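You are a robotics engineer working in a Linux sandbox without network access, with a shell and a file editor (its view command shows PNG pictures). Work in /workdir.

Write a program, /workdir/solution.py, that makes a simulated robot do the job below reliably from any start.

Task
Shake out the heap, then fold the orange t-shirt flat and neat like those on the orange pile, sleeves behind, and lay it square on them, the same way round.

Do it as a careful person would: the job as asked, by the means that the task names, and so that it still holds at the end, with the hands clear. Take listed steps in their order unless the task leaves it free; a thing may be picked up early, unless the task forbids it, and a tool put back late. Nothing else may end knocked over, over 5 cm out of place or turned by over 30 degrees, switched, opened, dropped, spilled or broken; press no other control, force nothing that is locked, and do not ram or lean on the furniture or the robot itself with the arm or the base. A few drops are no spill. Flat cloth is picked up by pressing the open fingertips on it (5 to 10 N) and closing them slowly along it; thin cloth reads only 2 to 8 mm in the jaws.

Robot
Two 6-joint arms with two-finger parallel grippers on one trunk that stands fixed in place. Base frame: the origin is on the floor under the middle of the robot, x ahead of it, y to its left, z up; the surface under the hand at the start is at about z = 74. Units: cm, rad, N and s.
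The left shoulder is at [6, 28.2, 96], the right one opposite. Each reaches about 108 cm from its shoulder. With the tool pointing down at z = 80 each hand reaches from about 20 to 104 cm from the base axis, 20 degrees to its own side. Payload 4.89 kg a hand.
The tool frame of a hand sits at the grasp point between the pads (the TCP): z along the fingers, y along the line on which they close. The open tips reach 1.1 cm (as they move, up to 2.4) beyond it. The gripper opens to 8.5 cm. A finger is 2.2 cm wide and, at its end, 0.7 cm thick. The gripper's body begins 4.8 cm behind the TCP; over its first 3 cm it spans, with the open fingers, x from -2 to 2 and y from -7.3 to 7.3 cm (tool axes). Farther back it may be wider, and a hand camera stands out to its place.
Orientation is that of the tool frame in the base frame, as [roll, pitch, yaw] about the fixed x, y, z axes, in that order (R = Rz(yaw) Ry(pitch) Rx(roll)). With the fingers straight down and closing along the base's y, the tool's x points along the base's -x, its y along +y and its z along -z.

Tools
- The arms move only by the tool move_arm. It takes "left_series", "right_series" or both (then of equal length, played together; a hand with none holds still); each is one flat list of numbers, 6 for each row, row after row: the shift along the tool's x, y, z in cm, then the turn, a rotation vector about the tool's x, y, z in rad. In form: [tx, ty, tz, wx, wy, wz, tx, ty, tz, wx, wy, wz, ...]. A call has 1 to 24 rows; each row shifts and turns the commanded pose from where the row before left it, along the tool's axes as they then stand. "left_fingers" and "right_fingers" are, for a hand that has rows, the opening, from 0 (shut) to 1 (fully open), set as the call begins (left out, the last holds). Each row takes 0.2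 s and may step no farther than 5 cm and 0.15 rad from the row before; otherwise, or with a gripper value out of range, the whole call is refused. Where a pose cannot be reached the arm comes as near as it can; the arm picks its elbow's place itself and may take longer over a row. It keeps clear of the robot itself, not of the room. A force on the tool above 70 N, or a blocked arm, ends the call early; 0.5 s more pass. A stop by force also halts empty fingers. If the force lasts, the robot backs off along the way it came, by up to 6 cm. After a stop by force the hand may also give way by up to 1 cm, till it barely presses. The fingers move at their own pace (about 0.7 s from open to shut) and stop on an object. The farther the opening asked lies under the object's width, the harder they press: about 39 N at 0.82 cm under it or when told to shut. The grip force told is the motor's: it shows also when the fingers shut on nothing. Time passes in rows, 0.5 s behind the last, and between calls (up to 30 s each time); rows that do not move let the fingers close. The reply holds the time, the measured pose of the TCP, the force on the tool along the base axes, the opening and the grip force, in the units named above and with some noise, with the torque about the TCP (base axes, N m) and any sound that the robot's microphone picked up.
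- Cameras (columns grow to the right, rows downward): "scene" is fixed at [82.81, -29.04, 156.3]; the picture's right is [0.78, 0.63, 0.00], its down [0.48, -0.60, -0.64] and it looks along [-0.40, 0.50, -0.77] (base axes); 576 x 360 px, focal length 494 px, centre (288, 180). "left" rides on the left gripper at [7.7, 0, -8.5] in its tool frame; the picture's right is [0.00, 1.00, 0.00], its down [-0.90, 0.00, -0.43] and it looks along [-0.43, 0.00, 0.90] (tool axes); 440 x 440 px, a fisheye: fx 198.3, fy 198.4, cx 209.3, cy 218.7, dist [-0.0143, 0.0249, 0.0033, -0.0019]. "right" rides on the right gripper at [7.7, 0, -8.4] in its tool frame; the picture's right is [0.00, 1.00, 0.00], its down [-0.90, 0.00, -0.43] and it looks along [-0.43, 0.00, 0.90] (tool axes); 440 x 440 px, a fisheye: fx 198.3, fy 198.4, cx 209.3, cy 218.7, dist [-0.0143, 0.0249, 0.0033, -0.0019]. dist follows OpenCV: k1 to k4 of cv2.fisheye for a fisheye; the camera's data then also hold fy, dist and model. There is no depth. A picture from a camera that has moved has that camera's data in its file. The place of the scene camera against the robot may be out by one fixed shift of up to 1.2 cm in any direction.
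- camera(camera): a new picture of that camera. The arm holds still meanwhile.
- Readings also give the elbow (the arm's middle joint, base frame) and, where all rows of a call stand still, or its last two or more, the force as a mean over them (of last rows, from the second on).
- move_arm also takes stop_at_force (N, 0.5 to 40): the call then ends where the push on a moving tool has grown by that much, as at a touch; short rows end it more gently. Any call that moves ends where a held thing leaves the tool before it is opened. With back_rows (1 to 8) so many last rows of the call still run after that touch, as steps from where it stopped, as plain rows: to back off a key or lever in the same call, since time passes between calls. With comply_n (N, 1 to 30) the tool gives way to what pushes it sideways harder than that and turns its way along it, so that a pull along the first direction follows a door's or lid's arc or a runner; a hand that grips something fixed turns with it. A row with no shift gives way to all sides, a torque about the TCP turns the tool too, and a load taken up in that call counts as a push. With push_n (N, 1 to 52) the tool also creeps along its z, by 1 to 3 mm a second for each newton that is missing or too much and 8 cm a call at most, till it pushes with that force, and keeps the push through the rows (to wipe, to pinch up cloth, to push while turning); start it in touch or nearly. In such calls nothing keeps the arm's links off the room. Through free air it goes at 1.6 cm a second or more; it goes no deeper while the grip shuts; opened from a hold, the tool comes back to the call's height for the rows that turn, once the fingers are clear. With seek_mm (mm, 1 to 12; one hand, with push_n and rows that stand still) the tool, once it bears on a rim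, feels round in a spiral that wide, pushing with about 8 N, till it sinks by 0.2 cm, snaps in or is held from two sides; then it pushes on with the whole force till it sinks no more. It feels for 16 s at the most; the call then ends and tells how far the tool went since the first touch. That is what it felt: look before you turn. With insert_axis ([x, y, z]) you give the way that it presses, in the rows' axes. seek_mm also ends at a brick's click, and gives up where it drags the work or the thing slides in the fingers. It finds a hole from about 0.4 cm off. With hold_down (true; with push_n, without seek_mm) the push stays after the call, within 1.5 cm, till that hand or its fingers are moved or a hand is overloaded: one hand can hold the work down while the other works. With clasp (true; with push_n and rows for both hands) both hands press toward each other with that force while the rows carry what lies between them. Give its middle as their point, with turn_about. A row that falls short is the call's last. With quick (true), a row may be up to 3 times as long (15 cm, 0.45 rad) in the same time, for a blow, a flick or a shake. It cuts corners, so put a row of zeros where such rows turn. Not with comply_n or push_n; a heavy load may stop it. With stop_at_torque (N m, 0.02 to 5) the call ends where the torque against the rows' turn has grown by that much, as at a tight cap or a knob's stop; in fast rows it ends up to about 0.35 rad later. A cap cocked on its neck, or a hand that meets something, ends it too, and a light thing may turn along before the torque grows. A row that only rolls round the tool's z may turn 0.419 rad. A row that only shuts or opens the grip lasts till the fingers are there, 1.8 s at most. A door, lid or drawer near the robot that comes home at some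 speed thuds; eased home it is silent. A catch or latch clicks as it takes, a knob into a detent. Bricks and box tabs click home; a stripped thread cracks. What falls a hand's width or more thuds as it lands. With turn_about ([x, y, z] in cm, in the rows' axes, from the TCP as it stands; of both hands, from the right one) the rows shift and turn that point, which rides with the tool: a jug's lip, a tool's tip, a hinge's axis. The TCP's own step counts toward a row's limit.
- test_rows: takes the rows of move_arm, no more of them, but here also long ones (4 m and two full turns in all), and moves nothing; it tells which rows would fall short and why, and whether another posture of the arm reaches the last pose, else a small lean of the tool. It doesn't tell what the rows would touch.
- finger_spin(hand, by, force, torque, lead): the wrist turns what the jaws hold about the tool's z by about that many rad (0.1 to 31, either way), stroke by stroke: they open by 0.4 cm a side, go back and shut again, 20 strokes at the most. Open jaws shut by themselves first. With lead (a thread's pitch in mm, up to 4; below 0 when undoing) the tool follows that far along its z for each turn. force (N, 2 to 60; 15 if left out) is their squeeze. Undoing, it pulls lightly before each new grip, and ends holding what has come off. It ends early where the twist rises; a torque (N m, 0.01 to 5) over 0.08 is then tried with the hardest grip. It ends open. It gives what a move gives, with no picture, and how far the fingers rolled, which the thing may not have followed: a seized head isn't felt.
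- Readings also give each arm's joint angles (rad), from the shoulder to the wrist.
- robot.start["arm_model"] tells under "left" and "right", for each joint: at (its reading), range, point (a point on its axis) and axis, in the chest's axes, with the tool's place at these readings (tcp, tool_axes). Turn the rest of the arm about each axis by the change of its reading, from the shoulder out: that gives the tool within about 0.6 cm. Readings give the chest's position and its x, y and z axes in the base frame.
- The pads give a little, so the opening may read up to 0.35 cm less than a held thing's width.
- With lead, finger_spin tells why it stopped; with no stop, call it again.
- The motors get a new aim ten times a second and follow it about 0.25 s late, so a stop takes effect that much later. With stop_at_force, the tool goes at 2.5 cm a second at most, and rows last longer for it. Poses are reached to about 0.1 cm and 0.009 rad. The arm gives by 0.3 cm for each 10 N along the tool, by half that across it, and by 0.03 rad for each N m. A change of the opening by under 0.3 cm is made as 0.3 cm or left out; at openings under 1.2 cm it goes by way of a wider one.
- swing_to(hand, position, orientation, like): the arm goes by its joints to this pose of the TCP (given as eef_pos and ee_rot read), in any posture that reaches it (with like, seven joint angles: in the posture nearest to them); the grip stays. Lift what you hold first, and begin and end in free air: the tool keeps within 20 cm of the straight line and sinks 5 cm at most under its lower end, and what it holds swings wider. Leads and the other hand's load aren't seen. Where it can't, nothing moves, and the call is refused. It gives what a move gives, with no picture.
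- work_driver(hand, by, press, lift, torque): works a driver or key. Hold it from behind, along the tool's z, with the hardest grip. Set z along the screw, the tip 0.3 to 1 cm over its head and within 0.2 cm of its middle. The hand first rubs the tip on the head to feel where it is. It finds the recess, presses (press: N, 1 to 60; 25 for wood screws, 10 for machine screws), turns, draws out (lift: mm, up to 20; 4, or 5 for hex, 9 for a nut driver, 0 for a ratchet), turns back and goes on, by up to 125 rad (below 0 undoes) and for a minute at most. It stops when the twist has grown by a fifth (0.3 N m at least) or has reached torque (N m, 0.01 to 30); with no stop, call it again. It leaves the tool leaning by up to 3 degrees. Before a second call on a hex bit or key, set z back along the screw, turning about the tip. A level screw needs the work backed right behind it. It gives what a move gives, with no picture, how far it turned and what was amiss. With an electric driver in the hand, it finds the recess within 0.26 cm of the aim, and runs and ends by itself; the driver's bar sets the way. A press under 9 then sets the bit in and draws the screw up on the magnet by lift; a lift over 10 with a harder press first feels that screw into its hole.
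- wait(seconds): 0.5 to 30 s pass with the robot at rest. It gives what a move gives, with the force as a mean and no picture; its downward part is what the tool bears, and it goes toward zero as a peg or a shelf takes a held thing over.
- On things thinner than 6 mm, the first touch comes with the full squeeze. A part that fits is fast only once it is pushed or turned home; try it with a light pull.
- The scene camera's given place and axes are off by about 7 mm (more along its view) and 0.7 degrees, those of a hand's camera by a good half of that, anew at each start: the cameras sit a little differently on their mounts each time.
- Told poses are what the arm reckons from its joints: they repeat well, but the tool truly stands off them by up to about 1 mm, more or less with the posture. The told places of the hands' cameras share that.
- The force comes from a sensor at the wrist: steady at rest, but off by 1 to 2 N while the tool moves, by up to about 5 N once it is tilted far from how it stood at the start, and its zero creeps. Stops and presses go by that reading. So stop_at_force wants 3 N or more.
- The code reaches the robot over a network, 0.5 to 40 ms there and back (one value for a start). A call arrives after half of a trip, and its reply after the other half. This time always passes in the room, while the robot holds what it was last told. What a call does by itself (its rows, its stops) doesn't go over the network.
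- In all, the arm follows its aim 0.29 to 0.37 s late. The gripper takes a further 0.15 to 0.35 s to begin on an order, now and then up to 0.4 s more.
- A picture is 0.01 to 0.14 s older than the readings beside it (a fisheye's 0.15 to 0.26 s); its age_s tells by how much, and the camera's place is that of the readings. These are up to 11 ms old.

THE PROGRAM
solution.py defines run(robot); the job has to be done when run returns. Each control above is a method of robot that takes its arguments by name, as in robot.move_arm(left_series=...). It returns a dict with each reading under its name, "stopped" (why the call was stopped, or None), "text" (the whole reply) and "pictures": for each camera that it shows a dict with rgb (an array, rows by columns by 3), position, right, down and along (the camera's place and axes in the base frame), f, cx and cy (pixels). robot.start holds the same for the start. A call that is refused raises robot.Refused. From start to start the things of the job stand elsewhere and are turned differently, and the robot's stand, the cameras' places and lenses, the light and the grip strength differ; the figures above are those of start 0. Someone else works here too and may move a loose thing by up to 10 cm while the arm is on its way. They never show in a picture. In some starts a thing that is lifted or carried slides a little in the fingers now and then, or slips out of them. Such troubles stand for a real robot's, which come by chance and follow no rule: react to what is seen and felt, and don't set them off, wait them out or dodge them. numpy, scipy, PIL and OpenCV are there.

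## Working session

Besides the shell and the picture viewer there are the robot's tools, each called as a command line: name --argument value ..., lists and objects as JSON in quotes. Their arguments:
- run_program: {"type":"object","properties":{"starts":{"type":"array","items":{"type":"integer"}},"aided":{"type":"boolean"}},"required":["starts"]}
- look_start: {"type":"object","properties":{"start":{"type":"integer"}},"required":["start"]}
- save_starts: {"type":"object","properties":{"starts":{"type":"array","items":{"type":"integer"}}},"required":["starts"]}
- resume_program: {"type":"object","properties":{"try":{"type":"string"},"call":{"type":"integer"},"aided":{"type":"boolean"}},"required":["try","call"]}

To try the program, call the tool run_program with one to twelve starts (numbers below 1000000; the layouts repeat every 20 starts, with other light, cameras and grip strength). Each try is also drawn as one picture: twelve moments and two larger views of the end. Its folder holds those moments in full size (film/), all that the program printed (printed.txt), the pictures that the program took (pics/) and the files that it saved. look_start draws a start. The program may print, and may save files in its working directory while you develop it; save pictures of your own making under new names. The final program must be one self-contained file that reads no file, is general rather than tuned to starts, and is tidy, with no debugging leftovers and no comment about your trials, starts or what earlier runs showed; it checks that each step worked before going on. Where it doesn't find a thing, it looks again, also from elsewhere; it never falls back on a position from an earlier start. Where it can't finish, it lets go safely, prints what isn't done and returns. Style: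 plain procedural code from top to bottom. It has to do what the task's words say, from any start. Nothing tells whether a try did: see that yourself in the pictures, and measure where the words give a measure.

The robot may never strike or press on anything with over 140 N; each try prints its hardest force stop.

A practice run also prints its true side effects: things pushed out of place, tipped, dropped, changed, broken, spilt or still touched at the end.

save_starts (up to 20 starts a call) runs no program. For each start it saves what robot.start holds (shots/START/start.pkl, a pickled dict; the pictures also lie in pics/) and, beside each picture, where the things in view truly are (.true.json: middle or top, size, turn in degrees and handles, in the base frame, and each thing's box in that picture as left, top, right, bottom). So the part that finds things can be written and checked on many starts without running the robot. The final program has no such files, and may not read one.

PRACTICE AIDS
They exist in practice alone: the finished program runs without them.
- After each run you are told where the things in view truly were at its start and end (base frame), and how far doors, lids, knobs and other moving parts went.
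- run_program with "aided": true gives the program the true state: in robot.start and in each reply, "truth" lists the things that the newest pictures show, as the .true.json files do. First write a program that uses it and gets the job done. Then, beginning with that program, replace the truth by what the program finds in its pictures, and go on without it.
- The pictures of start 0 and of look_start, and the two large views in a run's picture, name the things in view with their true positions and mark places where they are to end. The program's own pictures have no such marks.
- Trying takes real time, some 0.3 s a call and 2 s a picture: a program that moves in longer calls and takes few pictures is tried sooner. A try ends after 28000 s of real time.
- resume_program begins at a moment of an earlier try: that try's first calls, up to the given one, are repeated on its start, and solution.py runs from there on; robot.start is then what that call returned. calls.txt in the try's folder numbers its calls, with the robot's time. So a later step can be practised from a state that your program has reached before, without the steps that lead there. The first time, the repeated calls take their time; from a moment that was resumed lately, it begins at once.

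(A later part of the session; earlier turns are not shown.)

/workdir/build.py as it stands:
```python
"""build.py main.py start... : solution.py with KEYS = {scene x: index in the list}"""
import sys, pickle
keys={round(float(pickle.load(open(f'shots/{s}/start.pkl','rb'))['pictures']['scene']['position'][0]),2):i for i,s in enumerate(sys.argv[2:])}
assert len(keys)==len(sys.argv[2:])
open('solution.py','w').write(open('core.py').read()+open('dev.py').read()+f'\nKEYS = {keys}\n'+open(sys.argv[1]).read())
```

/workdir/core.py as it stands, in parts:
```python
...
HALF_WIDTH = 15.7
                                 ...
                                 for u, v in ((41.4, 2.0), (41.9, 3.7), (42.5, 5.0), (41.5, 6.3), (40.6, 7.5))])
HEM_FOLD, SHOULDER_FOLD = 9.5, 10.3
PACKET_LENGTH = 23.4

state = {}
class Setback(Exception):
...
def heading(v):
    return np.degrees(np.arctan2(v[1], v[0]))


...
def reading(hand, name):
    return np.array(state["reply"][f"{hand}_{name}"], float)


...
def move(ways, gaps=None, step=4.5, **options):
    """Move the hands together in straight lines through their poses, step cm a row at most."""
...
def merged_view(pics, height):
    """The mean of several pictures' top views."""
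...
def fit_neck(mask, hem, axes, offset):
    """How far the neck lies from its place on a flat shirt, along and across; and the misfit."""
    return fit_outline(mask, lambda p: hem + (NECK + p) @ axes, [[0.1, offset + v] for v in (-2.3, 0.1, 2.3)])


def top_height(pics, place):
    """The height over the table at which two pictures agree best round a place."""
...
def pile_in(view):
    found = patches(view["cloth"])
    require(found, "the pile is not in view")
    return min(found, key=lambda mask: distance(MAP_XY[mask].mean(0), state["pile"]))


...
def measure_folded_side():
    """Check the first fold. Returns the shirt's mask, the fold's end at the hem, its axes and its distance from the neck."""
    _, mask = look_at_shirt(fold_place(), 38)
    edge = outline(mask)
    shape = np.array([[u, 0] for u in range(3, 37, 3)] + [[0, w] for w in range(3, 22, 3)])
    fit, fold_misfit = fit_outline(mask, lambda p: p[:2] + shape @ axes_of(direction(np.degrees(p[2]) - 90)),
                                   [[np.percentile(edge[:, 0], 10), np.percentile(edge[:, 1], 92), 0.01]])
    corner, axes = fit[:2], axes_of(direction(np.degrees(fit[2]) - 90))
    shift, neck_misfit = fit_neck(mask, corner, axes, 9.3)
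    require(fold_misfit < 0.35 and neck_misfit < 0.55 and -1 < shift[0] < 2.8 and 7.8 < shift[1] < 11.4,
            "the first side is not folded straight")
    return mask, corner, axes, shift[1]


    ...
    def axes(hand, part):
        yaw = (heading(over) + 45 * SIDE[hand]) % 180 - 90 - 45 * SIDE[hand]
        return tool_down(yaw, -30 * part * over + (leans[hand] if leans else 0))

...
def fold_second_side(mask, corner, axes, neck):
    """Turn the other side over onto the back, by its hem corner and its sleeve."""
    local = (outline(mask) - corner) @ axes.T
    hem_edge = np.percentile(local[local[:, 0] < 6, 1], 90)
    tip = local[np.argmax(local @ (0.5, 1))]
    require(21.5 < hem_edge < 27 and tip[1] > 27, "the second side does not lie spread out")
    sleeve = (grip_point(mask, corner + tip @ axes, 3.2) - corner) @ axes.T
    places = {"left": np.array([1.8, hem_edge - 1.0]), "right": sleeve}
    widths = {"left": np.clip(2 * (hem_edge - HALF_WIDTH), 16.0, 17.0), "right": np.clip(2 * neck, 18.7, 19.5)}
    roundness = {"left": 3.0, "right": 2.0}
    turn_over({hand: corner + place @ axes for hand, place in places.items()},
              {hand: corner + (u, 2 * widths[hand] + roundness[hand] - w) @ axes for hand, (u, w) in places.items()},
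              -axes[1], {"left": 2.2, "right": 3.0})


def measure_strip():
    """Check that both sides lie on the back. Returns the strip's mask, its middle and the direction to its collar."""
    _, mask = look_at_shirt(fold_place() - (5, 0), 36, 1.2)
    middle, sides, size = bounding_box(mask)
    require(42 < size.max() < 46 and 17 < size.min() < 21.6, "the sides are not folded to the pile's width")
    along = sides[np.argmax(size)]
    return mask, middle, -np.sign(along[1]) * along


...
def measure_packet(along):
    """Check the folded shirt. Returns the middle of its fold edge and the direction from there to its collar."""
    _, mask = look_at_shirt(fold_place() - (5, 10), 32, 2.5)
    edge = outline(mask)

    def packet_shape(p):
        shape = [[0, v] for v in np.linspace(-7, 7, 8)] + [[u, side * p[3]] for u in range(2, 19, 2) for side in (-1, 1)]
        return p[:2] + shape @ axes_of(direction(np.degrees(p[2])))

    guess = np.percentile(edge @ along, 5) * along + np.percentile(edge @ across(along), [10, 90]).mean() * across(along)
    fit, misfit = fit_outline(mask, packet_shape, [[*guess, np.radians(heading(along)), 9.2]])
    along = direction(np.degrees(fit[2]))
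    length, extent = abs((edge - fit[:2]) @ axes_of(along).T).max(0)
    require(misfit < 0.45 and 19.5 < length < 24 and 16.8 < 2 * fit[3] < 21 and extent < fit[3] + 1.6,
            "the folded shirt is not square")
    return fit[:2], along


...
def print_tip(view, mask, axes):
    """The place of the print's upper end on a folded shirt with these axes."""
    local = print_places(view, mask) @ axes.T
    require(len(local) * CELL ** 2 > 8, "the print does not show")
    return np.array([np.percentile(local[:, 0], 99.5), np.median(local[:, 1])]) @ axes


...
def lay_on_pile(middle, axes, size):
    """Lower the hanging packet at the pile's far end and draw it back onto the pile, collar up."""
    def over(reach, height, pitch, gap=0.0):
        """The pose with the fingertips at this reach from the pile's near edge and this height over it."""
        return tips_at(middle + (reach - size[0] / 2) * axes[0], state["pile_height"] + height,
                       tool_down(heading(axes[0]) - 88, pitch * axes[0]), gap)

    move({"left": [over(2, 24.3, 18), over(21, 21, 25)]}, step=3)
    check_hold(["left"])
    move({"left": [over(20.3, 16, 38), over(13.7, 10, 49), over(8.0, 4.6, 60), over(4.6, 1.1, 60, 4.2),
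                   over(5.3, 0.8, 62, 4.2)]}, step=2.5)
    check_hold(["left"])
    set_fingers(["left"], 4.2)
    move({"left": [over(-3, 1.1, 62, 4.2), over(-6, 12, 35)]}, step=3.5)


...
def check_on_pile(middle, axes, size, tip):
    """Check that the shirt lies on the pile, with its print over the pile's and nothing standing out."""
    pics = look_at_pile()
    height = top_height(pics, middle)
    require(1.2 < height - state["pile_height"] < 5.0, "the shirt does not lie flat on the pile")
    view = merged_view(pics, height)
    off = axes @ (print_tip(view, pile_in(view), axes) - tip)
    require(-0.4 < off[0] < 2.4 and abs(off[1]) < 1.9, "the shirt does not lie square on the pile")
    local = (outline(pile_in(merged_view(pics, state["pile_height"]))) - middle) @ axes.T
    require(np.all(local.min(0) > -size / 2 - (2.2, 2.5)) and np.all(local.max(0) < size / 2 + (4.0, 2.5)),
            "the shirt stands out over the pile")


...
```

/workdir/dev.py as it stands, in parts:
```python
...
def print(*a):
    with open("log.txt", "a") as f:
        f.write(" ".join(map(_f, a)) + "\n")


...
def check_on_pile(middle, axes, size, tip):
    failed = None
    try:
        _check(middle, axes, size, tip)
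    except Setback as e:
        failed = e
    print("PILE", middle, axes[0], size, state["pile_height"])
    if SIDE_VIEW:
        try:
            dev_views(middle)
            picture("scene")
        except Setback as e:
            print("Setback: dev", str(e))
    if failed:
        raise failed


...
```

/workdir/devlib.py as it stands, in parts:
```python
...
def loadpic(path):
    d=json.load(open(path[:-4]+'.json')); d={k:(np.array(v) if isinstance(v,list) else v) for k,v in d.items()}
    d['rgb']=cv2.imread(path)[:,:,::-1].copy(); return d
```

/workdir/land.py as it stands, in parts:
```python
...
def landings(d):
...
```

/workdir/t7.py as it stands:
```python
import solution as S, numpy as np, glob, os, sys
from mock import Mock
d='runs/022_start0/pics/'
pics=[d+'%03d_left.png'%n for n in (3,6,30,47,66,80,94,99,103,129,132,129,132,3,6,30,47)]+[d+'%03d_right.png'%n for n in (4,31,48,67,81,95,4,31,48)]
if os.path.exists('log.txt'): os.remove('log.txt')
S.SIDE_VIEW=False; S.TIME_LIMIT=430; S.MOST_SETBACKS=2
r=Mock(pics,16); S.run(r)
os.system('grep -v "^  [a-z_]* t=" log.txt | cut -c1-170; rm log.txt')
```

View /workdir/viz/r.png

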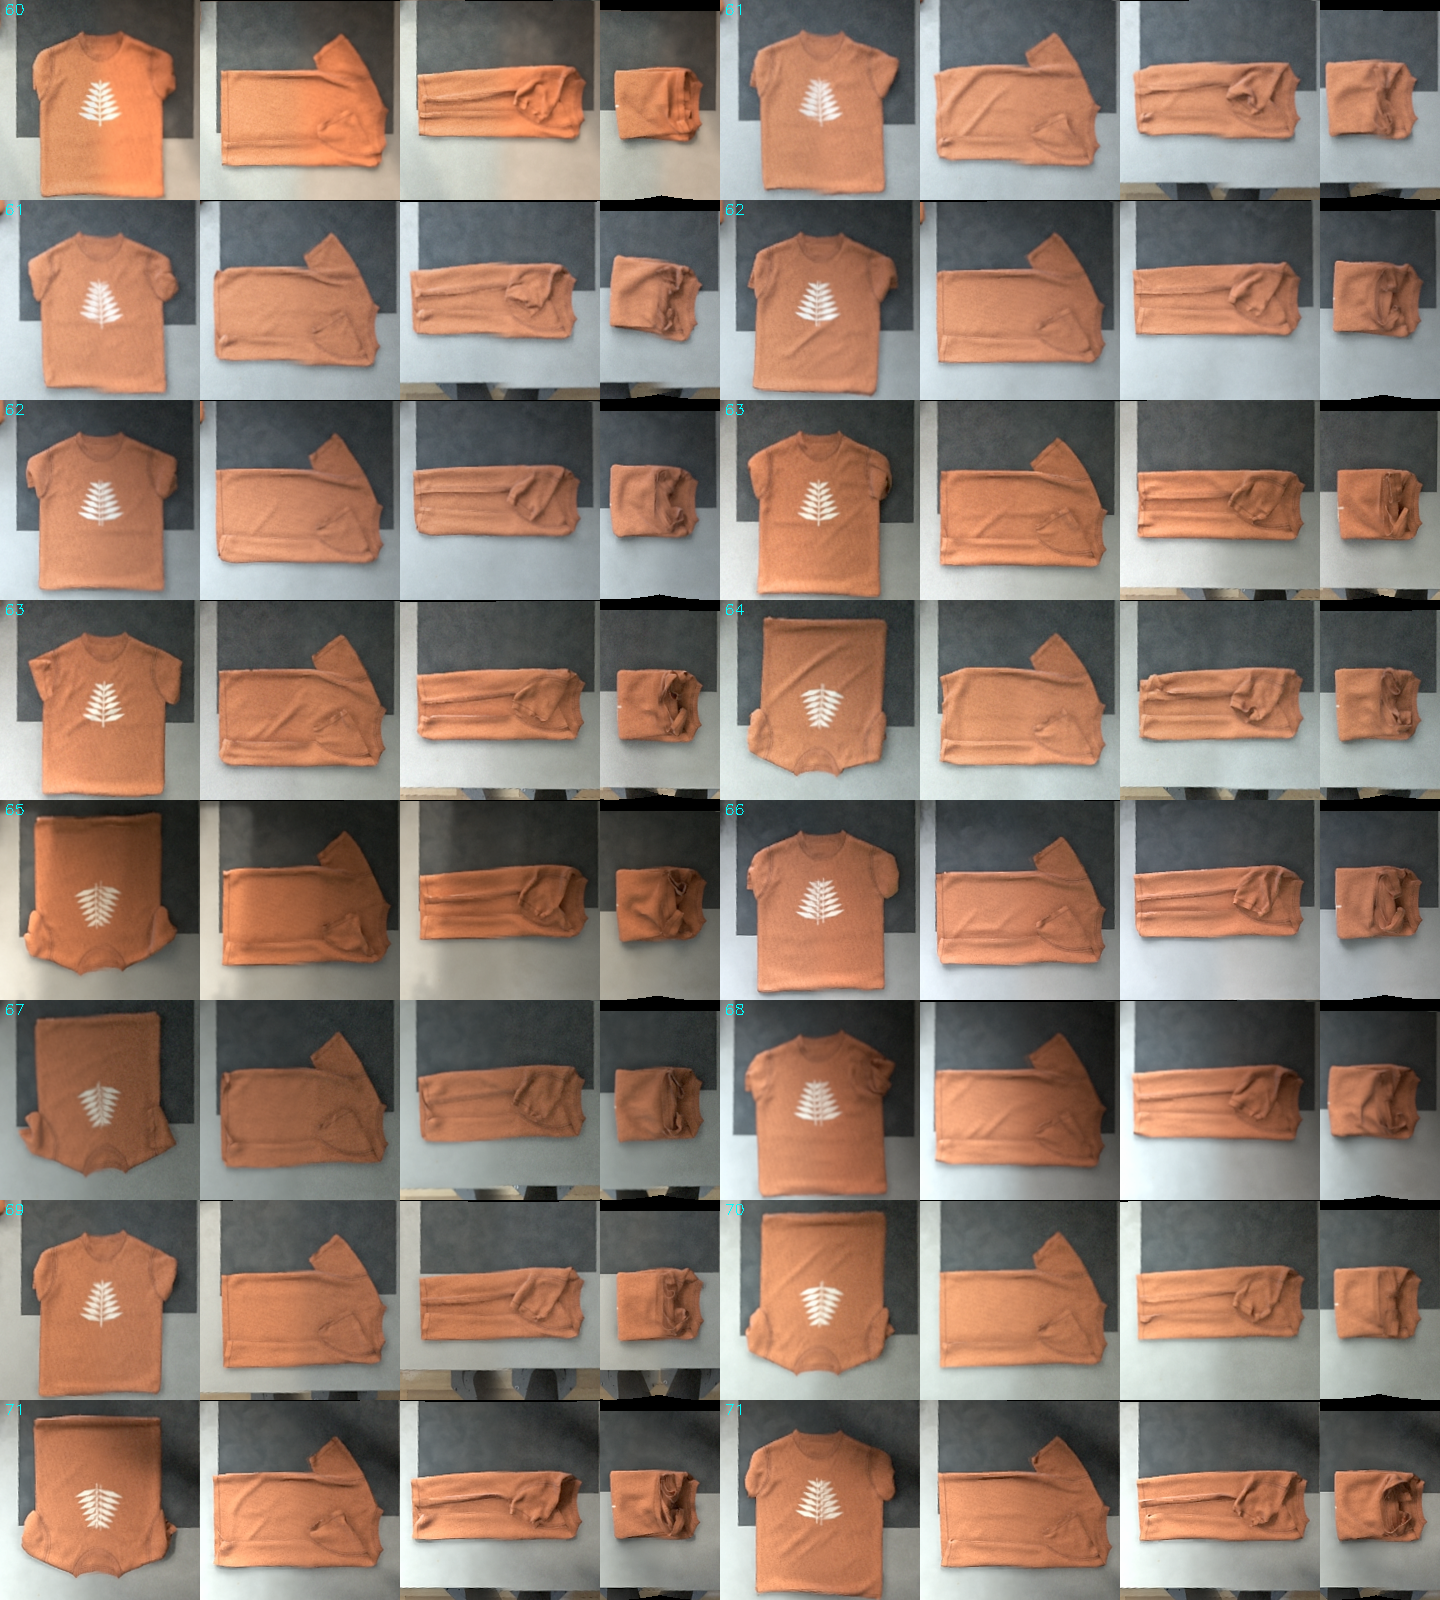

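```bash
cd /workdir
cat > t16.py <<'E'
"""does an opposite-yaw view cancel the camera's calibration error?"""
import sys,glob,numpy as np,core as C
from devlib import *
from land import landings
for d in sys.argv[1:]:
    fs=sorted(glob.glob(d+'/pics/*_left.png')); P=[loadpic(f) for f in fs]
    idx=[i for i,p in enumerate(P) if p['along'][0]<-0.2]
    for L,i in zip(landings(d),idx):
        pics=P[i-2:i]; back=P[i]
        C.state['pile']=L['c']
        h=C.top_height(pics,L['c']); h2=[C.top_height([p,back],L['c']) for p in pics]
        out=[]
        for ps in (pics,[back]):
            v=C.merged_view(ps,7.3); out.append(L['A']@(C.print_tip(v,C.pile_in(v),L['A'])-L['c']))
        print(d[-11:],L['i'],'meas',np.round(L['meas'],2),'front-back/2',np.round((out[0]-out[1])/2,2),'h',np.round(h,1),np.round(h2,1),'top',round(L['s']['top_z']-74,1),'back',np.round(out[1],1), 'size',L['size'])
E
python3 t16.py runs/037_* runs/032_*; grep -h -A1 "shirt_in t" runs/037_start60/log.txt | tail -12
```

```text
037_start60 1 meas [-0.65 -0.1 ] front-back/2 [-0.18 -0.38] h 7.0 [6.2 9.2] top 7.6 back [-0.4  0.6] size [21.75, 18.25]
037_start61 1 meas [ 0.69 -0.01] front-back/2 [1.11 0.  ] h 7.4 [9.4 9.8] top 8.5 back [0.5 0.6] size [22.02, 18.39]
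037_start61 2 meas [ 0.55 -0.04] front-back/2 [0.8  0.05] h 7.0 [9.  9.4] top 7.6 back [0.1 0.5] size [21.93, 18.3]
037_start62 1 meas [-0.06 -0.11] front-back/2 [ 0.54 -0.13] h 7.0 [8.2 8. ] top 8.3 back [0.  0.4] size [21.61, 18.35]
037_start62 2 meas [-0.01 -0.09] front-back/2 [ 0.39 -0.15] h 6.8 [8. 8.] top 8.0 back [-0.9  1. ] size [21.6, 18.19]
037_start63 1 meas [-0.93 -0.34] front-back/2 [-0.34 -0.23] h 7.0 [6.2 6.2] top 7.5 back [-2.2  0.5] size [21.41, 18.3]
037_start63 2 meas [-0.86 -0.21] front-back/2 [-0.26 -0.25] h 7.2 [6.4 6.4] top 7.7 back [-1.5  0.3] size [21.4, 18.32]
037_start64 1 meas [-0.75 -0.53] front-back/2 [ 0.07 -0.57] h 7.0 [3.4 9.4] top 8.2 back [-1.1 -0.2] size [21.53, 18.15]
037_start65 1 meas [-0.76 -0.04] front-back/2 [-0.19 -0.06] h 7.2 [6.  6.2] top 8.0 back [-1.2  0. ] size [21.66, 18.64]
037_start66 1 meas [-0.32 -0.15] front-back/2 [-0.12  0.12] h 6.8 [6.8 6.6] top 7.6 back [-2.7  0.9] size [21.5, 18.25]
037_start66 2 meas [-0.45 -0.02] front-back/2 [-0.12  0.  ] h 6.8 [6.8 6.6] top 7.9 back [-2.2 -0.1] size [21.25, 18.0]
037_start67 1 meas [-1.15 -0.22] front-back/2 [-0.56 -0.34] h 6.8 [5.4 8. ] top 7.5 back [-0.6  0.4] size [21.44, 18.36]
037_start68 1 meas [-0.21  0.42] front-back/2 [0.09 0.54] h 6.8 [9.4 3.6] top 8.1 back [-0.   0.1] size [21.35, 18.42]
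037_start69 1 meas [-1.14 -0.13] front-back/2 [-0.18 -0.32] h 7.2 [6.2 8.8] top 8.0 back [-1.1  0.6] size [21.79, 18.25]
037_start70 1 meas [-0.53 -0.06] front-back/2 [ 0.03 -0.18] h 7.2 [6.6 6.8] top 7.8 back [-1.3  0. ] size [21.64, 18.22]
037_start71 1 meas [-0.87  0.37] front-back/2 [-0.16  0.02] h 7.0 [6.4 6. ] top 8.0 back [-3.5  0.7] size [21.5, 18.25]
037_start71 2 meas [-0.87  0.37] front-back/2 [-0.12  0.02] h 7.6 [6.6 6.6] top 8.3 back [ 0.5 -0. ] size [21.5, 18.25]
032_start41 1 meas [-0.21 -0.72] front-back/2 [ 0.33 -0.5 ] h 6.6 [ 5.2 10.2] top 8.8 back [-0.5  0.9] size [21.48, 18.6]
032_start43 1 meas [-0.81  0.4 ] front-back/2 [-0.28  0.23] h 6.8 [7.8 5.8] top 8.2 back [-0.4  1.7] size [21.63, 18.48]
032_start44 1 meas [-0.55 -0.43] front-back/2 [ 0.07 -0.2 ] h 6.8 [6.8 6.8] top 7.7 back [-1.5  0.8] size [21.54, 18.22]
032_start45 1 meas [-0.11 -0.05] front-back/2 [ 0.04 -0.13] h 6.6 [6.6 6.8] top 7.7 back [-1.2  0.5] size [21.7, 18.29]
032_start47 1 meas [ 0.29 -0.48] front-back/2 [ 0.49 -0.06] h 6.4 [8.4 8.6] top 8.0 back [-1.8  1. ] size [21.87, 18.6]
032_start50 1 meas [-0.24 -0.35] front-back/2 [ 0.54 -0.29] h 7.4 [5.6 8.6] top 8.1 back [-1.6  1.4] size [21.71, 18.36]
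032_start52 1 meas [-0.53 -0.22] front-back/2 [-0.27 -0.15] h 7.0 [6.2 6.4] top 8.4 back [-1.5  2.3] size [21.57, 18.25]
032_start53 1 meas [ 0.02 -0.12] front-back/2 [ 0.23 -0.04] h 6.6 [7.6 7.8] top 8.0 back [-0.7  1. ] size [21.54, 18.51]
032_start54 1 meas [-0.14 -0.02] front-back/2 [0.45 0.06] h 6.8 [8.  8.8] top 8.6 back [-1.6  1.6] size [21.64, 18.2]
032_start55 1 meas [-1.16 -0.26] front-back/2 [-0.41 -0.31] h 7.2 [5.8 5.8] top 8.1 back [-1.7  0.7] size [21.36, 18.27]
032_start57 1 meas [0.14 0.47] front-back/2 [0.29 0.37] h 6.6 [10.4  8.8] top 8.0 back [-0.2  1.7] size [21.79, 18.46]
--
  shirt_in t=63.3 call 42 l [64.65, 21.04, 115.71] F[-0.1, -0.2, 0.2] gap 8.53 r [64.75, -5.04, 115.58] F[0.2, 0.9, -0.4] gap 8.53
       [[32.2, 23.9, 74.2], [32.7, -8.4, 74.5], [63.3, -7.8, 74.3], [61.9, 23.8, 74.3]] neck [74.5, 7.9, 74.4] open 0.89 top 77.00
--
  shirt_in t=90.3 call 55 l [62.53, 21.01, 111.73] F[-0.1, -0.1, 0.2] gap 8.53 r [62.54, -4.98, 111.79] F[0.1, 0.2, -1.2] gap 8.53
       [[45.6, 28.4, 75.1], [63.7, 29.0, 74.6], [72.7, -3.6, 74.5], [53.5, -5.7, 75.2]] neck [48.8, -14.0, 74.4] open 0.74 top 76.20
--
  shirt_in t=105.7 call 66 l [57.49, 21.09, 109.81] F[0.0, -0.4, -0.2] gap 8.53 r [57.36, -5.1, 109.69] F[0.2, 0.2, -0.8] gap 8.53
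       [[47.0, 29.0, 75.5], [50.8, 28.6, 76.2], [46.0, -3.2, 76.1], [54.7, -5.0, 74.8]] neck [49.9, -13.1, 74.4] open 0.51 top 77.20
--
  shirt_in t=125.2 call 77 l [57.41, 11.06, 105.72] F[-0.1, -0.4, 0.2] gap 8.48 r [57.55, -15.03, 105.77] F[0.0, 0.2, -0.3] gap 8.53
       [[47.6, -10.0, 75.7], [51.0, -9.8, 74.7], [45.4, -1.9, 75.7], [54.3, -3.7, 74.8]] neck [49.4, -11.9, 74.4] open 0.28 top 78.20
```

```bash
cd /workdir && cat > t17.py <<'E'
import glob,numpy as np,sys
from land import landings
Ls=[L for d in sorted(sum((glob.glob('runs/%s_*'%r) for r in sys.argv[1:]),[])) for L in landings(d) if L['off']]
run=np.array([L['d'][5:8] for L in Ls])
X=np.array([[1,L['gap']-0.82,L['pk']-21.8] for L in Ls]); X=np.column_stack([X]+[run==r for r in sorted(set(run))[:-1]])
for name,y in dict(near=[L['k'][:,0].min()+11.45-L['meas'][0] for L in Ls],far=[L['k'][:,0].max()-11.45-L['meas'][0] for L in Ls],neck=[L['n'][0]-L['meas'][0] for L in Ls],off=[L['off'][0]-L['meas'][0] for L in Ls],
   v=[(L['k'][:,1].min()+L['k'][:,1].max())/2-L['meas'][1] for L in Ls],neckv=[L['n'][1]-L['meas'][1] for L in Ls],offv=[L['off'][1]-L['meas'][1] for L in Ls],width=[np.ptp(L['k'][:,1]) for L in Ls],top=[L['s']['top_z']-78.2 for L in Ls]).items():
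    y=np.array(y); c=np.linalg.lstsq(X,y,rcond=None)[0]; print(name,np.round(c,2),'sd %.2f -> %.2f'%(y.std(),(y-X@c).std()))
for L in Ls: print(L['d'][5:],np.round(L['k'],1).tolist(),np.round(L['n'],1))
E
python3 t17.py 032 037
```

```text
near [ 0.4  -3.72  0.18  0.19] sd 0.62 -> 0.43
far [ 0.02 -2.61  0.97  0.14] sd 0.94 -> 0.70
neck [10.33 -2.4   1.28  0.53] sd 0.88 -> 0.52
off [ 1.67 -4.1   1.22  0.54] sd 0.93 -> 0.43
v [-0.02  1.09  0.06  0.62] sd 0.43 -> 0.31
neckv [-0.96  0.98 -0.37 -0.36] sd 0.96 -> 0.93
offv [ 0.11  0.76 -0.13  0.99] sd 0.72 -> 0.49
width [17.26 -0.72 -0.28  0.46] sd 0.65 -> 0.56
top [ 3.72 -0.67  0.02  0.22] sd 0.33 -> 0.30
032_start41 [[-8.6, 8.8], [-11.9, -7.6], [10.2, -9.5], [11.1, 3.0]] [10.5 -4.5]
032_start43 [[-9.2, 10.4], [-11.4, -8.3], [8.5, -6.8], [9.3, 8.1]] [10.8 -1.3]
032_start44 [[-10.5, -9.3], [9.7, -8.0], [9.1, 7.0], [-10.4, 8.8]] [10. -1.]
032_start45 [[-10.3, 8.8], [-11.3, -8.7], [10.2, -7.5], [10.1, 6.9]] [10.  -0.8]
032_start47 [[-9.0, 9.2], [-11.4, -8.4], [11.1, -6.3], [10.1, 5.0]] [ 8.8 -1.3]
032_start50 [[-11.5, -8.4], [8.6, -7.5], [11.5, 5.2], [-8.8, 9.5]] [ 9.1 -0. ]
032_start52 [[-11.9, -7.9], [6.7, -8.0], [10.8, 3.6], [-8.0, 10.3]] [ 8.9 -2.9]
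032_start53 [[-9.9, 9.0], [-11.3, -7.4], [10.4, -7.2], [11.3, 7.0]] [10.5 -0.6]
032_start54 [[-10.2, -9.1], [9.7, -6.1], [11.0, 5.1], [-9.3, 9.9]] [10.6  0.2]
032_start55 [[-11.1, 8.3], [-11.5, -8.8], [10.5, -6.3], [7.5, 6.9]] [ 8.9 -1.9]
032_start57 [[-9.1, 9.7], [-9.9, -8.1], [13.1, -4.6], [12.4, 5.5]] [11.2 -0.3]
037_start60 [[-10.4, 8.5], [-11.7, -8.2], [11.6, -6.1], [8.2, 7.6]] [10.7 -1.1]
037_start61 [[-8.7, 9.3], [-9.5, -8.6], [12.1, -7.0], [12.8, 5.7]] [11.4 -1.3]
037_start61 [[-9.0, 8.8], [-10.5, -8.4], [10.8, -9.0], [12.7, 5.5]] [11.5 -2.8]
037_start62 [[-10.6, 8.4], [-10.2, -9.1], [12.5, -4.8], [10.6, 7.1]] [10.7  0.3]
037_start62 [[-10.0, 9.0], [-11.2, -8.9], [12.1, -5.4], [10.5, 5.6]] [10.2 -1.1]
037_start63 [[-11.1, 8.2], [-12.7, -8.7], [10.6, -6.3], [8.4, 7.7]] [ 9.5 -1.1]
037_start63 [[-10.3, 8.2], [-11.9, -8.5], [10.9, -7.2], [10.3, 5.1]] [ 9.8 -1.8]
037_start64 [[-11.1, -9.5], [9.8, -6.1], [7.6, 6.4], [-11.2, 7.9]] [ 9.4 -2.5]
037_start65 [[-10.7, 8.6], [-11.7, -8.9], [10.9, -5.9], [11.1, 4.1]] [ 9.6 -1. ]
037_start66 [[-12.2, 8.9], [-12.4, -8.4], [9.4, -4.6], [7.4, 8.6]] [7.6 0.4]
037_start66 [[-11.4, 8.7], [-12.0, -9.1], [8.7, -7.8], [8.3, 6.2]] [ 9.3 -0.8]
037_start67 [[-10.1, 8.9], [-12.1, -8.7], [11.3, -6.4], [9.6, 6.2]] [10.4 -0.9]
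037_start68 [[-10.0, 8.5], [-10.7, -8.3], [11.6, -6.2], [10.8, 5.5]] [10.5  0.3]
037_start69 [[-11.7, 8.6], [-12.8, -8.1], [10.5, -6.6], [9.0, 7.9]] [ 9.8 -1.4]
037_start70 [[-11.1, -8.9], [10.3, -7.4], [9.8, 5.8], [-11.1, 8.3]] [ 9.7 -1. ]
037_start71 [[-13.1, 8.7], [-12.9, -8.3], [9.5, -5.4], [7.1, 8.4]] [ 7.8 -0.6]
037_start71 [[-10.8, 8.0], [-11.2, -8.3], [12.0, -5.3], [8.7, 6.8]] [10.6 -1.1]
```

```bash
cd /workdir && cp core.py core_v5.py && python3 - <<'E'
s=open('core.py').read()
def rep(a,b):
    global s
    assert s.count(a)==1,(a,s.count(a))
    s=s.replace(a,b)
rep('''HEM_FOLD, SHOULDER_FOLD = 9.5, 10.3
PACKET_LENGTH = 23.4
''','''# The folds: the first one's distances from the middle line, the folded widths and the folded length.
HEM_FOLD, SHOULDER_FOLD = 9.5, 11.0
HEM_WIDTH, SHOULDER_WIDTH = 17.5, 21.0
PACKET_LENGTH = 23.4
''')
rep('''    widths = {"left": np.clip(2 * (hem_edge - HALF_WIDTH), 16.0, 17.0), "right": np.clip(2 * neck, 18.7, 19.5)}
''','''    widths = {"left": np.clip(2 * (hem_edge - HALF_WIDTH), HEM_WIDTH - 0.6, HEM_WIDTH),
              "right": np.clip(2 * neck, SHOULDER_WIDTH - 0.6, SHOULDER_WIDTH)}
''')
rep('fit_neck(mask, corner, axes, 9.3)','fit_neck(mask, corner, axes, 10.0)')
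rep('7.8 < shift[1] < 11.4','8.5 < shift[1] < 12.2')
rep('17 < size.min() < 21.6','17.6 < size.min() < 22.6')
rep('16.8 < 2 * fit[3] < 21 and extent < fit[3] + 1.6','17.4 < 2 * fit[3] < 21.6 and extent < fit[3] + 1.8')
rep('''    """Lower the hanging packet at the pile's far end and draw it back onto the pile, collar up."""
''','''    """Lower the hanging packet at the pile's far end and draw it back onto the pile, collar up.

    The thicker the packet reads in the jaws, the deeper it is held and the sooner the drawing ends.
    """
''')
rep('heading(axes[0]) - 88','heading(axes[0]) - 86.5')
rep('''    move({"left": [over(20.3, 16, 38), over(13.7, 10, 49), over(8.0, 4.6, 60), over(4.6, 1.1, 60, 4.2),
                   over(5.3, 0.8, 62, 4.2)]}, step=2.5)
''','''    end = np.clip(5.7 + 4.5 * (thickness - 0.82), 4.7, 6.9)
    move({"left": [over(20.3, 16, 38), over(end / 2 + 11, 10, 49), over(end + 2.7, 4.6, 60),
                   over(end - 0.7, 1.1, 60, 4.2), over(end, 0.8, 62, 4.2)]}, step=2.5)
''')
rep('''    move({"left": [over(2, 24.3, 18), over(21, 21, 25)]}, step=3)
''','''    thickness = reading("left", "finger_gap")
    move({"left": [over(2, 24.3, 18), over(21, 21, 25)]}, step=3)
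''')
rep('-0.4 < off[0] < 2.4 and abs(off[1]) < 1.9','-0.3 < off[0] < 3.7 and abs(off[1]) < 1.9')
open('core.py','w').write(s)
s=open('dev.py').read()
rep('''    if failed:
        raise failed
''','''    if failed and not SWALLOW:
        raise failed
    if failed:
        print("Setback:", str(failed))
''')
s+='SWALLOW = False\n'
open('dev.py','w').write(s)
E
cat > m8.py <<'E'
VARIANTS = [[dict(HEM_FOLD=9.5, SHOULDER_FOLD=11.0, HEM_WIDTH=17.5, SHOULDER_WIDTH=21.0), dict(HEM_FOLD=9.8, SHOULDER_FOLD=10.8, HEM_WIDTH=18.3, SHOULDER_WIDTH=20.5)]]
TIME_LIMIT = 200.0
SWALLOW = True
E
ls shots | tr '\n' ' '; python3 build.py m8.py 0 20 1 21 2 22 6 26 8 28 9 29; timeout 500 python3 t7.py 0 | tail -3
```

```text
0 1 10 11 12 13 14 15 16 17 18 19 2 20 21 22 23 24 25 26 27 28 29 3 30 31 32 33 34 35 36 37 38 39 4 40 41 42 43 44 45 46 47 48 49 5 50 51 52 53 54 55 56 57 58 59 6 7 8 9   check measure_folded_side False
Setback: the first side is not folded straight.
Not done: the shirt is not folded or laid on the pile.
```

run_program --starts '[0,20,1,21,2,22,6,26,8,28,9,29]' --aided true

```text
start 0: the program ran to its end; ended at 44 s after 30 calls; force stops 0; side effects: none; picture: runs/038_start0/film.png
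truly, at the start (base frame, cm): orange t-shirt middle [54.8, 1.5, 77.6], its own corners (two of the hem, then the upper outer ends) [[48.8, 1.3, 74.4], [54.5, 1.8, 74.3], [58.2, -7.8, 74.3], [50.5, 8.6, 74.3]], the middle of its top edge [63.2, 0.1, 74.4], 19% lying open; clamp board middle [58.5, -33.5, 76.9], turned -90.0 degrees; blue clamp bar middle [74.7, -33.5, 74.7], turned -90.0 degrees; black knob nut middle [63.0, -52.7, 74.8], turned 90.0 degrees; yellow napkin middle [57.4, 45.8, 76.1], its own corners [[53.3, 51.2, 74.0], [49.5, 39.9, 75.0], [55.0, 38.0, 74.1], [69.3, 56.1, 74.1]], 26% lying open; round blue block middle [55.0, -53.5, 74.8], turned 90.0 degrees; black knob nut middle [69.5, -52.7, 74.8], turned 90.0 degrees; shallow wooden tray middle [89.2, -34.4, 76.2], turned -94.0 degrees; folded orange t-shirt middle [85.9, 42.6, 77.1], turned -90.0 degrees
truly, at the end (base frame, cm): orange t-shirt middle [58.9, 6.2, 75.8], its own corners (two of the hem, then the upper outer ends) [[51.3, -6.2, 74.9], [38.9, 10.0, 74.7], [44.0, 9.4, 75.1], [67.4, 4.3, 77.1]], the middle of its top edge [57.9, 15.3, 77.2], 36% lying open; clamp board middle [58.5, -33.5, 76.9], turned -90.0 degrees; round blue block middle [55.0, -53.5, 74.8], turned 90.0 degrees

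start 20: the program ran to its end; ended at 213 s after 122 calls; force stops 0; side effects: none; picture: runs/038_start20/film.png
truly, at the start (base frame, cm): orange t-shirt middle [54.8, 1.5, 77.6], its own corners (two of the hem, then the upper outer ends) [[48.8, 1.3, 74.4], [54.5, 1.9, 74.3], [58.2, -7.8, 74.3], [50.5, 8.6, 74.3]], the middle of its top edge [63.2, 0.1, 74.4], 19% lying open; clamp board middle [58.5, -33.5, 76.9], turned -90.0 degrees; yellow napkin middle [57.4, 45.8, 76.1], its own corners [[53.3, 51.2, 74.0], [49.5, 39.9, 75.0], [55.0, 38.0, 74.1], [69.3, 56.1, 74.1]], 26% lying open; blue clamp bar middle [74.7, -33.5, 74.7], turned -90.0 degrees; black knob nut middle [63.0, -52.7, 74.8], turned 90.0 degrees; black knob nut middle [69.5, -52.7, 74.8], turned 90.0 degrees; round blue block middle [55.0, -53.5, 74.8], turned 90.0 degrees; shallow wooden tray middle [89.2, -34.4, 76.2], turned -94.0 degrees; folded orange t-shirt middle [85.9, 42.7, 77.1], turned -90.0 degrees; folded orange t-shirt middle [86.9, 42.9, 75.0], turned -93.0 degrees
truly, at the end (base frame, cm): orange t-shirt middle [84.6, 42.7, 79.6], its own corners (two of the hem, then the upper outer ends) [[93.5, 50.7, 78.3], [92.6, 42.2, 79.0], [85.4, 45.9, 80.7], [88.1, 39.3, 79.9]], the middle of its top edge [95.6, 42.0, 78.3], 27% lying open; yellow napkin middle [57.4, 45.8, 76.1], its own corners [[53.3, 51.2, 74.0], [49.5, 39.9, 75.0], [55.0, 38.0, 74.1], [69.3, 56.1, 74.1]], 26% lying open; folded orange t-shirt middle [85.9, 42.7, 77.1], turned -90.0 degrees; folded orange t-shirt middle [86.9, 42.9, 75.0], turned -93.0 degrees

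start 1: the program ran to its end; ended at 212 s after 123 calls; force stops 0; side effects: none; picture: runs/038_start1/film.png
truly, at the start (base frame, cm): orange t-shirt middle [59.8, -8.5, 77.6], its own corners (two of the hem, then the upper outer ends) [[53.8, -8.7, 74.4], [59.5, -8.1, 74.3], [63.3, -17.8, 74.3], [55.5, -1.4, 74.3]], the middle of its top edge [68.2, -9.9, 74.4], 19% lying open; clamp board middle [63.5, -43.5, 76.9], turned -90.0 degrees; blue clamp bar middle [79.7, -43.5, 74.7], turned -90.0 degrees; round blue block middle [60.0, -63.5, 74.8], turned 90.0 degrees; black knob nut middle [68.0, -62.7, 74.8], turned 90.0 degrees; yellow napkin middle [62.4, 35.8, 76.1], its own corners [[58.3, 41.2, 74.0], [54.5, 29.9, 75.0], [60.0, 28.0, 74.1], [74.3, 46.1, 74.1]], 26% lying open; black knob nut middle [74.5, -62.7, 74.8], turned 90.0 degrees
truly, at the end (base frame, cm): orange t-shirt middle [87.2, 32.7, 79.7], its own corners (two of the hem, then the upper outer ends) [[96.2, 35.0, 79.1], [95.3, 33.2, 79.5], [87.0, 33.8, 80.4], [91.9, 28.9, 79.9]], the middle of its top edge [99.1, 34.9, 78.3], 27% lying open; yellow napkin middle [62.4, 35.9, 76.0], its own corners [[58.3, 41.2, 74.0], [54.5, 29.9, 75.0], [60.0, 28.0, 74.1], [74.3, 46.1, 74.1]], 26% lying open; folded orange t-shirt middle [89.7, 33.8, 77.1], turned -78.0 degrees; folded orange t-shirt middle [90.8, 35.0, 75.0], turned -81.0 degrees

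start 21: the program ran to its end; ended at 211 s after 123 calls; force stops 0; side effects: none; picture: runs/038_start21/film.png
truly, at the start (base frame, cm): orange t-shirt middle [59.8, -8.5, 77.6], its own corners (two of the hem, then the upper outer ends) [[53.8, -8.7, 74.4], [59.5, -8.1, 74.3], [63.3, -17.8, 74.3], [55.5, -1.4, 74.3]], the middle of its top edge [68.2, -9.9, 74.4], 19% lying open; clamp board middle [63.5, -43.5, 76.9], turned -90.0 degrees; yellow napkin middle [62.4, 35.8, 76.1], its own corners [[58.3, 41.2, 74.0], [54.5, 29.9, 75.0], [60.0, 28.0, 74.1], [74.3, 46.1, 74.1]], 26% lying open; round blue block middle [60.0, -63.5, 74.8], turned 90.0 degrees
truly, at the end (base frame, cm): orange t-shirt middle [88.2, 33.3, 79.8], its own corners (two of the hem, then the upper outer ends) [[97.1, 37.2, 78.8], [96.0, 32.7, 79.6], [87.8, 35.7, 80.3], [92.5, 31.6, 80.4]], the middle of its top edge [98.2, 35.9, 78.3], 26% lying open; yellow napkin middle [62.4, 35.9, 76.0], its own corners [[58.3, 41.2, 74.0], [54.5, 29.9, 75.0], [60.0, 28.1, 74.1], [74.3, 46.1, 74.1]], 26% lying open; folded orange t-shirt middle [89.7, 33.8, 77.1], turned -78.0 degrees; folded orange t-shirt middle [90.8, 35.0, 75.0], turned -81.0 degrees; cream bead middle [67.0, 72.0, 74.9], turned 90.0 degrees

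start 2: the program ran to its end; ended at 217 s after 124 calls; force stops 0; side effects: none; picture: runs/038_start2/film.png
truly, at the start (base frame, cm): orange t-shirt middle [54.8, 1.5, 77.6], its own corners (two of the hem, then the upper outer ends) [[48.8, 1.3, 74.4], [54.5, 1.8, 74.3], [58.2, -7.8, 74.3], [50.5, 8.6, 74.3]], the middle of its top edge [63.2, 0.1, 74.4], 19% lying open; yellow napkin middle [57.4, 45.8, 76.1], its own corners [[53.3, 51.2, 74.0], [49.5, 39.9, 75.0], [55.0, 38.0, 74.1], [69.3, 56.1, 74.1]], 26% lying open; clamp board middle [58.5, -33.5, 76.9], turned -90.0 degrees; blue clamp bar middle [74.7, -33.5, 74.7], turned -90.0 degrees
truly, at the end (base frame, cm): orange t-shirt middle [84.3, 41.1, 79.6], its own corners (two of the hem, then the upper outer ends) [[94.0, 43.7, 79.8], [91.6, 38.8, 79.3], [84.8, 42.4, 80.6], [88.4, 37.2, 80.6]], the middle of its top edge [96.1, 42.1, 78.3], 27% lying open; yellow napkin middle [57.4, 45.8, 76.1], its own corners [[53.3, 51.2, 74.0], [49.5, 39.8, 75.0], [55.0, 38.0, 74.1], [69.3, 56.1, 74.1]], 26% lying open; folded orange t-shirt middle [85.8, 42.0, 77.1], turned -87.0 degrees; folded orange t-shirt middle [87.0, 42.6, 75.0], turned -89.0 degrees; blue clamp bar middle [74.7, -33.5, 74.7], turned -90.0 degrees

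start 22: the program ran to its end; ended at 206 s after 122 calls; force stops 0; side effects: none; picture: runs/038_start22/film.png
truly, at the start (base frame, cm): orange t-shirt middle [54.8, 1.5, 77.6], its own corners (two of the hem, then the upper outer ends) [[48.8, 1.3, 74.4], [54.5, 1.8, 74.3], [58.2, -7.8, 74.3], [50.5, 8.6, 74.3]], the middle of its top edge [63.2, 0.1, 74.4], 19% lying open; clamp board middle [58.5, -33.5, 76.9], turned -90.0 degrees; blue clamp bar middle [74.7, -33.5, 74.7], turned -90.0 degrees; black knob nut middle [63.0, -52.7, 74.8], turned 90.0 degrees; round blue block middle [55.0, -53.5, 74.8], turned 90.0 degrees; black knob nut middle [69.5, -52.7, 74.8], turned 90.0 degrees; yellow napkin middle [57.4, 45.8, 76.1], its own corners [[53.3, 51.2, 74.0], [49.5, 39.9, 75.0], [55.0, 38.0, 74.1], [69.3, 56.1, 74.1]], 26% lying open; shallow wooden tray middle [90.2, -32.4, 76.2], turned -87.0 degrees
truly, at the end (base frame, cm): orange t-shirt middle [84.1, 42.0, 79.6], its own corners (two of the hem, then the upper outer ends) [[93.5, 44.5, 78.6], [92.6, 38.5, 78.8], [83.9, 44.8, 79.5], [88.1, 38.1, 80.2]], the middle of its top edge [96.2, 41.7, 78.3], 27% lying open; yellow napkin middle [57.4, 45.8, 76.1], its own corners [[53.3, 51.2, 74.0], [49.5, 39.9, 75.0], [55.0, 38.0, 74.1], [69.3, 56.1, 74.1]], 26% lying open; folded orange t-shirt middle [85.8, 42.0, 77.1], turned -87.0 degrees; folded orange t-shirt middle [87.0, 42.6, 75.0], turned -89.0 degrees; blue clamp bar middle [74.7, -33.5, 74.7], turned -90.0 degrees

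start 6: the program ran to its end; ended at 207 s after 124 calls; force stops 0; side effects: none; picture: runs/038_start6/film.png
truly, at the start (base frame, cm): orange t-shirt middle [54.8, -3.5, 77.6], its own corners (two of the hem, then the upper outer ends) [[48.8, -3.7, 74.4], [54.5, -3.2, 74.3], [58.2, -12.8, 74.3], [50.5, 3.6, 74.3]], the middle of its top edge [63.2, -4.9, 74.4], 19% lying open; blue clamp bar middle [74.7, -38.5, 74.7], turned -90.0 degrees; clamp board middle [58.5, -38.5, 76.9], turned -90.0 degrees; black knob nut middle [69.5, -57.7, 74.8], turned 90.0 degrees; black knob nut middle [63.0, -57.7, 74.8], turned 90.0 degrees; shallow wooden tray middle [90.5, -37.2, 76.2], turned -88.0 degrees; round blue block middle [55.0, -58.5, 74.8], turned 90.0 degrees; yellow napkin middle [57.4, 40.8, 76.1], its own corners [[53.3, 46.2, 74.0], [49.5, 34.9, 75.0], [55.0, 33.0, 74.1], [69.3, 51.1, 74.1]], 26% lying open; folded orange t-shirt middle [85.2, 38.3, 77.1], turned -90.0 degrees
truly, at the end (base frame, cm): orange t-shirt middle [82.9, 38.7, 79.6], its own corners (two of the hem, then the upper outer ends) [[91.7, 39.1, 80.4], [90.0, 37.2, 78.9], [83.1, 39.9, 79.8], [87.0, 35.3, 80.1]], the middle of its top edge [94.2, 39.2, 78.3], 27% lying open; yellow napkin middle [57.4, 40.8, 76.1], its own corners [[53.3, 46.2, 74.0], [49.5, 34.9, 75.0], [55.0, 33.0, 74.1], [69.3, 51.1, 74.1]], 26% lying open; folded orange t-shirt middle [85.2, 38.3, 77.1], turned -90.0 degrees; folded orange t-shirt middle [86.2, 38.6, 75.0], turned -93.0 degrees

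start 26: the program ran to its end; ended at 214 s after 123 calls; force stops 0; side effects: none; picture: runs/038_start26/film.png
truly, at the start (base frame, cm): orange t-shirt middle [54.8, -3.5, 77.6], its own corners (two of the hem, then the upper outer ends) [[48.8, -3.7, 74.4], [54.5, -3.2, 74.3], [58.2, -12.8, 74.3], [50.5, 3.6, 74.3]], the middle of its top edge [63.2, -4.9, 74.4], 19% lying open; clamp board middle [58.5, -38.5, 76.9], turned -90.0 degrees; yellow napkin middle [57.4, 40.8, 76.1], its own corners [[53.3, 46.2, 74.0], [49.5, 34.9, 75.0], [55.0, 33.0, 74.1], [69.3, 51.1, 74.1]], 26% lying open; blue clamp bar middle [74.7, -38.5, 74.7], turned -90.0 degrees
truly, at the end (base frame, cm): orange t-shirt middle [84.3, 37.3, 79.7], its own corners (two of the hem, then the upper outer ends) [[93.7, 37.6, 79.3], [92.1, 34.5, 79.0], [85.1, 38.9, 81.0], [87.5, 33.0, 80.2]], the middle of its top edge [95.5, 34.5, 79.3], 26% lying open; yellow napkin middle [57.4, 40.8, 76.1], its own corners [[53.3, 46.2, 74.0], [49.5, 34.9, 75.0], [55.0, 33.0, 74.1], [69.3, 51.1, 74.1]], 26% lying open; folded orange t-shirt middle [85.2, 38.3, 77.1], turned -90.0 degrees; folded orange t-shirt middle [86.2, 38.6, 75.0], turned -93.0 degrees

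start 8: the program ran to its end; ended at 217 s after 124 calls; force stops 0; side effects: none; picture: runs/038_start8/film.png
truly, at the start (base frame, cm): orange t-shirt middle [54.8, 6.5, 77.6], its own corners (two of the hem, then the upper outer ends) [[48.8, 6.3, 74.4], [54.5, 6.8, 74.3], [58.2, -2.8, 74.3], [50.5, 13.6, 74.3]], the middle of its top edge [63.2, 5.1, 74.4], 19% lying open; clamp board middle [58.5, -28.5, 76.9], turned -90.0 degrees; yellow napkin middle [57.4, 50.8, 76.1], its own corners [[53.3, 56.2, 74.0], [49.5, 44.9, 75.0], [55.0, 43.0, 74.1], [69.3, 61.1, 74.1]], 26% lying open; folded orange t-shirt middle [84.0, 48.8, 77.1], turned -83.0 degrees; folded orange t-shirt middle [85.2, 49.7, 75.0], turned -86.0 degrees; blue clamp bar middle [74.7, -28.5, 74.7], turned -90.0 degrees; round blue block middle [55.0, -48.5, 74.8], turned 90.0 degrees; black knob nut middle [63.0, -47.7, 74.8], turned 90.0 degrees
truly, at the end (base frame, cm): orange t-shirt middle [81.6, 48.0, 79.6], its own corners (two of the hem, then the upper outer ends) [[91.6, 50.1, 80.3], [91.6, 46.7, 80.1], [79.6, 48.5, 80.1], [84.9, 44.3, 79.6]], the middle of its top edge [92.6, 48.7, 80.1], 26% lying open; yellow napkin middle [57.4, 50.8, 76.1], its own corners [[53.3, 56.2, 74.0], [49.5, 44.9, 75.0], [55.0, 43.0, 74.1], [69.3, 61.1, 74.1]], 26% lying open; folded orange t-shirt middle [84.0, 48.8, 77.1], turned -83.0 degrees; folded orange t-shirt middle [85.2, 49.7, 75.0], turned -86.0 degrees

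start 28: the program ran to its end; ended at 197 s after 126 calls; force stops 0; side effects: none; picture: runs/038_start28/film.png
truly, at the start (base frame, cm): orange t-shirt middle [54.8, 6.5, 77.6], its own corners (two of the hem, then the upper outer ends) [[48.8, 6.3, 74.4], [54.5, 6.8, 74.3], [58.2, -2.8, 74.3], [50.5, 13.6, 74.3]], the middle of its top edge [63.2, 5.1, 74.4], 19% lying open; clamp board middle [58.5, -28.5, 76.9], turned -90.0 degrees; blue clamp bar middle [74.7, -28.5, 74.7], turned -90.0 degrees; yellow napkin middle [57.4, 50.8, 76.1], its own corners [[53.3, 56.2, 74.0], [49.5, 44.9, 75.0], [55.0, 43.0, 74.1], [69.3, 61.1, 74.1]], 26% lying open; folded orange t-shirt middle [84.0, 48.8, 77.1], turned -83.0 degrees
truly, at the end (base frame, cm): orange t-shirt middle [81.2, 47.9, 79.7], its own corners (two of the hem, then the upper outer ends) [[87.5, 50.0, 79.1], [89.8, 46.7, 79.3], [80.0, 50.4, 79.2], [87.4, 44.1, 80.0]], the middle of its top edge [93.8, 48.3, 78.6], 28% lying open; yellow napkin middle [57.4, 50.8, 76.1], its own corners [[53.3, 56.2, 74.0], [49.5, 44.9, 75.0], [55.0, 43.0, 74.1], [69.3, 61.1, 74.1]], 26% lying open; folded orange t-shirt middle [84.0, 48.8, 77.1], turned -83.0 degrees; folded orange t-shirt middle [85.2, 49.7, 75.0], turned -86.0 degrees

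start 9: the program ran to its end; ended at 208 s after 122 calls; force stops 0; side effects: none; picture: runs/038_start9/film.png
truly, at the start (base frame, cm): orange t-shirt middle [64.8, 1.5, 77.6], its own corners (two of the hem, then the upper outer ends) [[58.8, 1.3, 74.4], [64.5, 1.8, 74.3], [68.2, -7.8, 74.3], [60.5, 8.6, 74.3]], the middle of its top edge [73.2, 0.1, 74.4], 19% lying open; yellow napkin middle [67.4, 45.8, 76.1], its own corners [[63.3, 51.2, 74.0], [59.5, 39.9, 75.0], [65.0, 38.0, 74.1], [79.3, 56.1, 74.1]], 26% lying open; folded orange t-shirt middle [93.3, 43.9, 77.1], turned -80.0 degrees; folded orange t-shirt middle [94.4, 45.1, 75.0], turned -83.0 degrees; clamp board middle [68.5, -33.5, 76.9], turned -90.0 degrees
truly, at the end (base frame, cm): orange t-shirt middle [90.9, 42.9, 79.7], its own corners (two of the hem, then the upper outer ends) [[101.5, 45.3, 80.5], [98.0, 41.0, 78.5], [90.7, 43.5, 81.0], [95.3, 40.3, 80.4]], the middle of its top edge [101.8, 43.0, 79.3], 26% lying open; yellow napkin middle [67.4, 45.8, 76.1], its own corners [[63.3, 51.2, 74.0], [59.5, 39.9, 75.0], [65.0, 38.0, 74.1], [79.3, 56.1, 74.1]], 26% lying open; folded orange t-shirt middle [93.3, 44.0, 77.1], turned -80.0 degrees; folded orange t-shirt middle [94.4, 45.1, 75.0], turned -83.0 degrees; corner post middle [50.0, 82.6, 80.8], turned -90.0 degrees

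start 29: the program ran to its end; ended at 212 s after 122 calls; force stops 0; side effects: none; picture: runs/038_start29/film.png
truly, at the start (base frame, cm): orange t-shirt middle [64.8, 1.5, 77.6], its own corners (two of the hem, then the upper outer ends) [[58.8, 1.3, 74.4], [64.5, 1.8, 74.3], [68.2, -7.8, 74.3], [60.5, 8.6, 74.3]], the middle of its top edge [73.2, 0.1, 74.4], 19% lying open; clamp board middle [68.5, -33.5, 76.9], turned -90.0 degrees; blue clamp bar middle [84.7, -33.5, 74.7], turned -90.0 degrees; black knob nut middle [73.0, -52.7, 74.8], turned 90.0 degrees; round blue block middle [65.0, -53.5, 74.8], turned 90.0 degrees; black knob nut middle [79.5, -52.7, 74.8], turned 90.0 degrees; shallow wooden tray middle [99.4, -36.4, 76.2], turned -92.0 degrees
truly, at the end (base frame, cm): orange t-shirt middle [91.2, 43.1, 79.7], its own corners (two of the hem, then the upper outer ends) [[99.5, 44.6, 80.0], [98.2, 42.0, 78.8], [92.2, 46.0, 79.1], [96.5, 39.7, 80.8]], the middle of its top edge [103.2, 43.8, 78.8], 27% lying open; yellow napkin middle [67.4, 45.8, 76.1], its own corners [[63.3, 51.2, 74.0], [59.5, 39.8, 75.0], [65.0, 38.0, 74.1], [79.3, 56.1, 74.1]], 26% lying open; folded orange t-shirt middle [93.3, 43.9, 77.1], turned -80.0 degrees; folded orange t-shirt middle [94.4, 45.1, 75.0], turned -83.0 degrees; corner post middle [50.0, 82.6, 80.8], turned -90.0 degrees
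```

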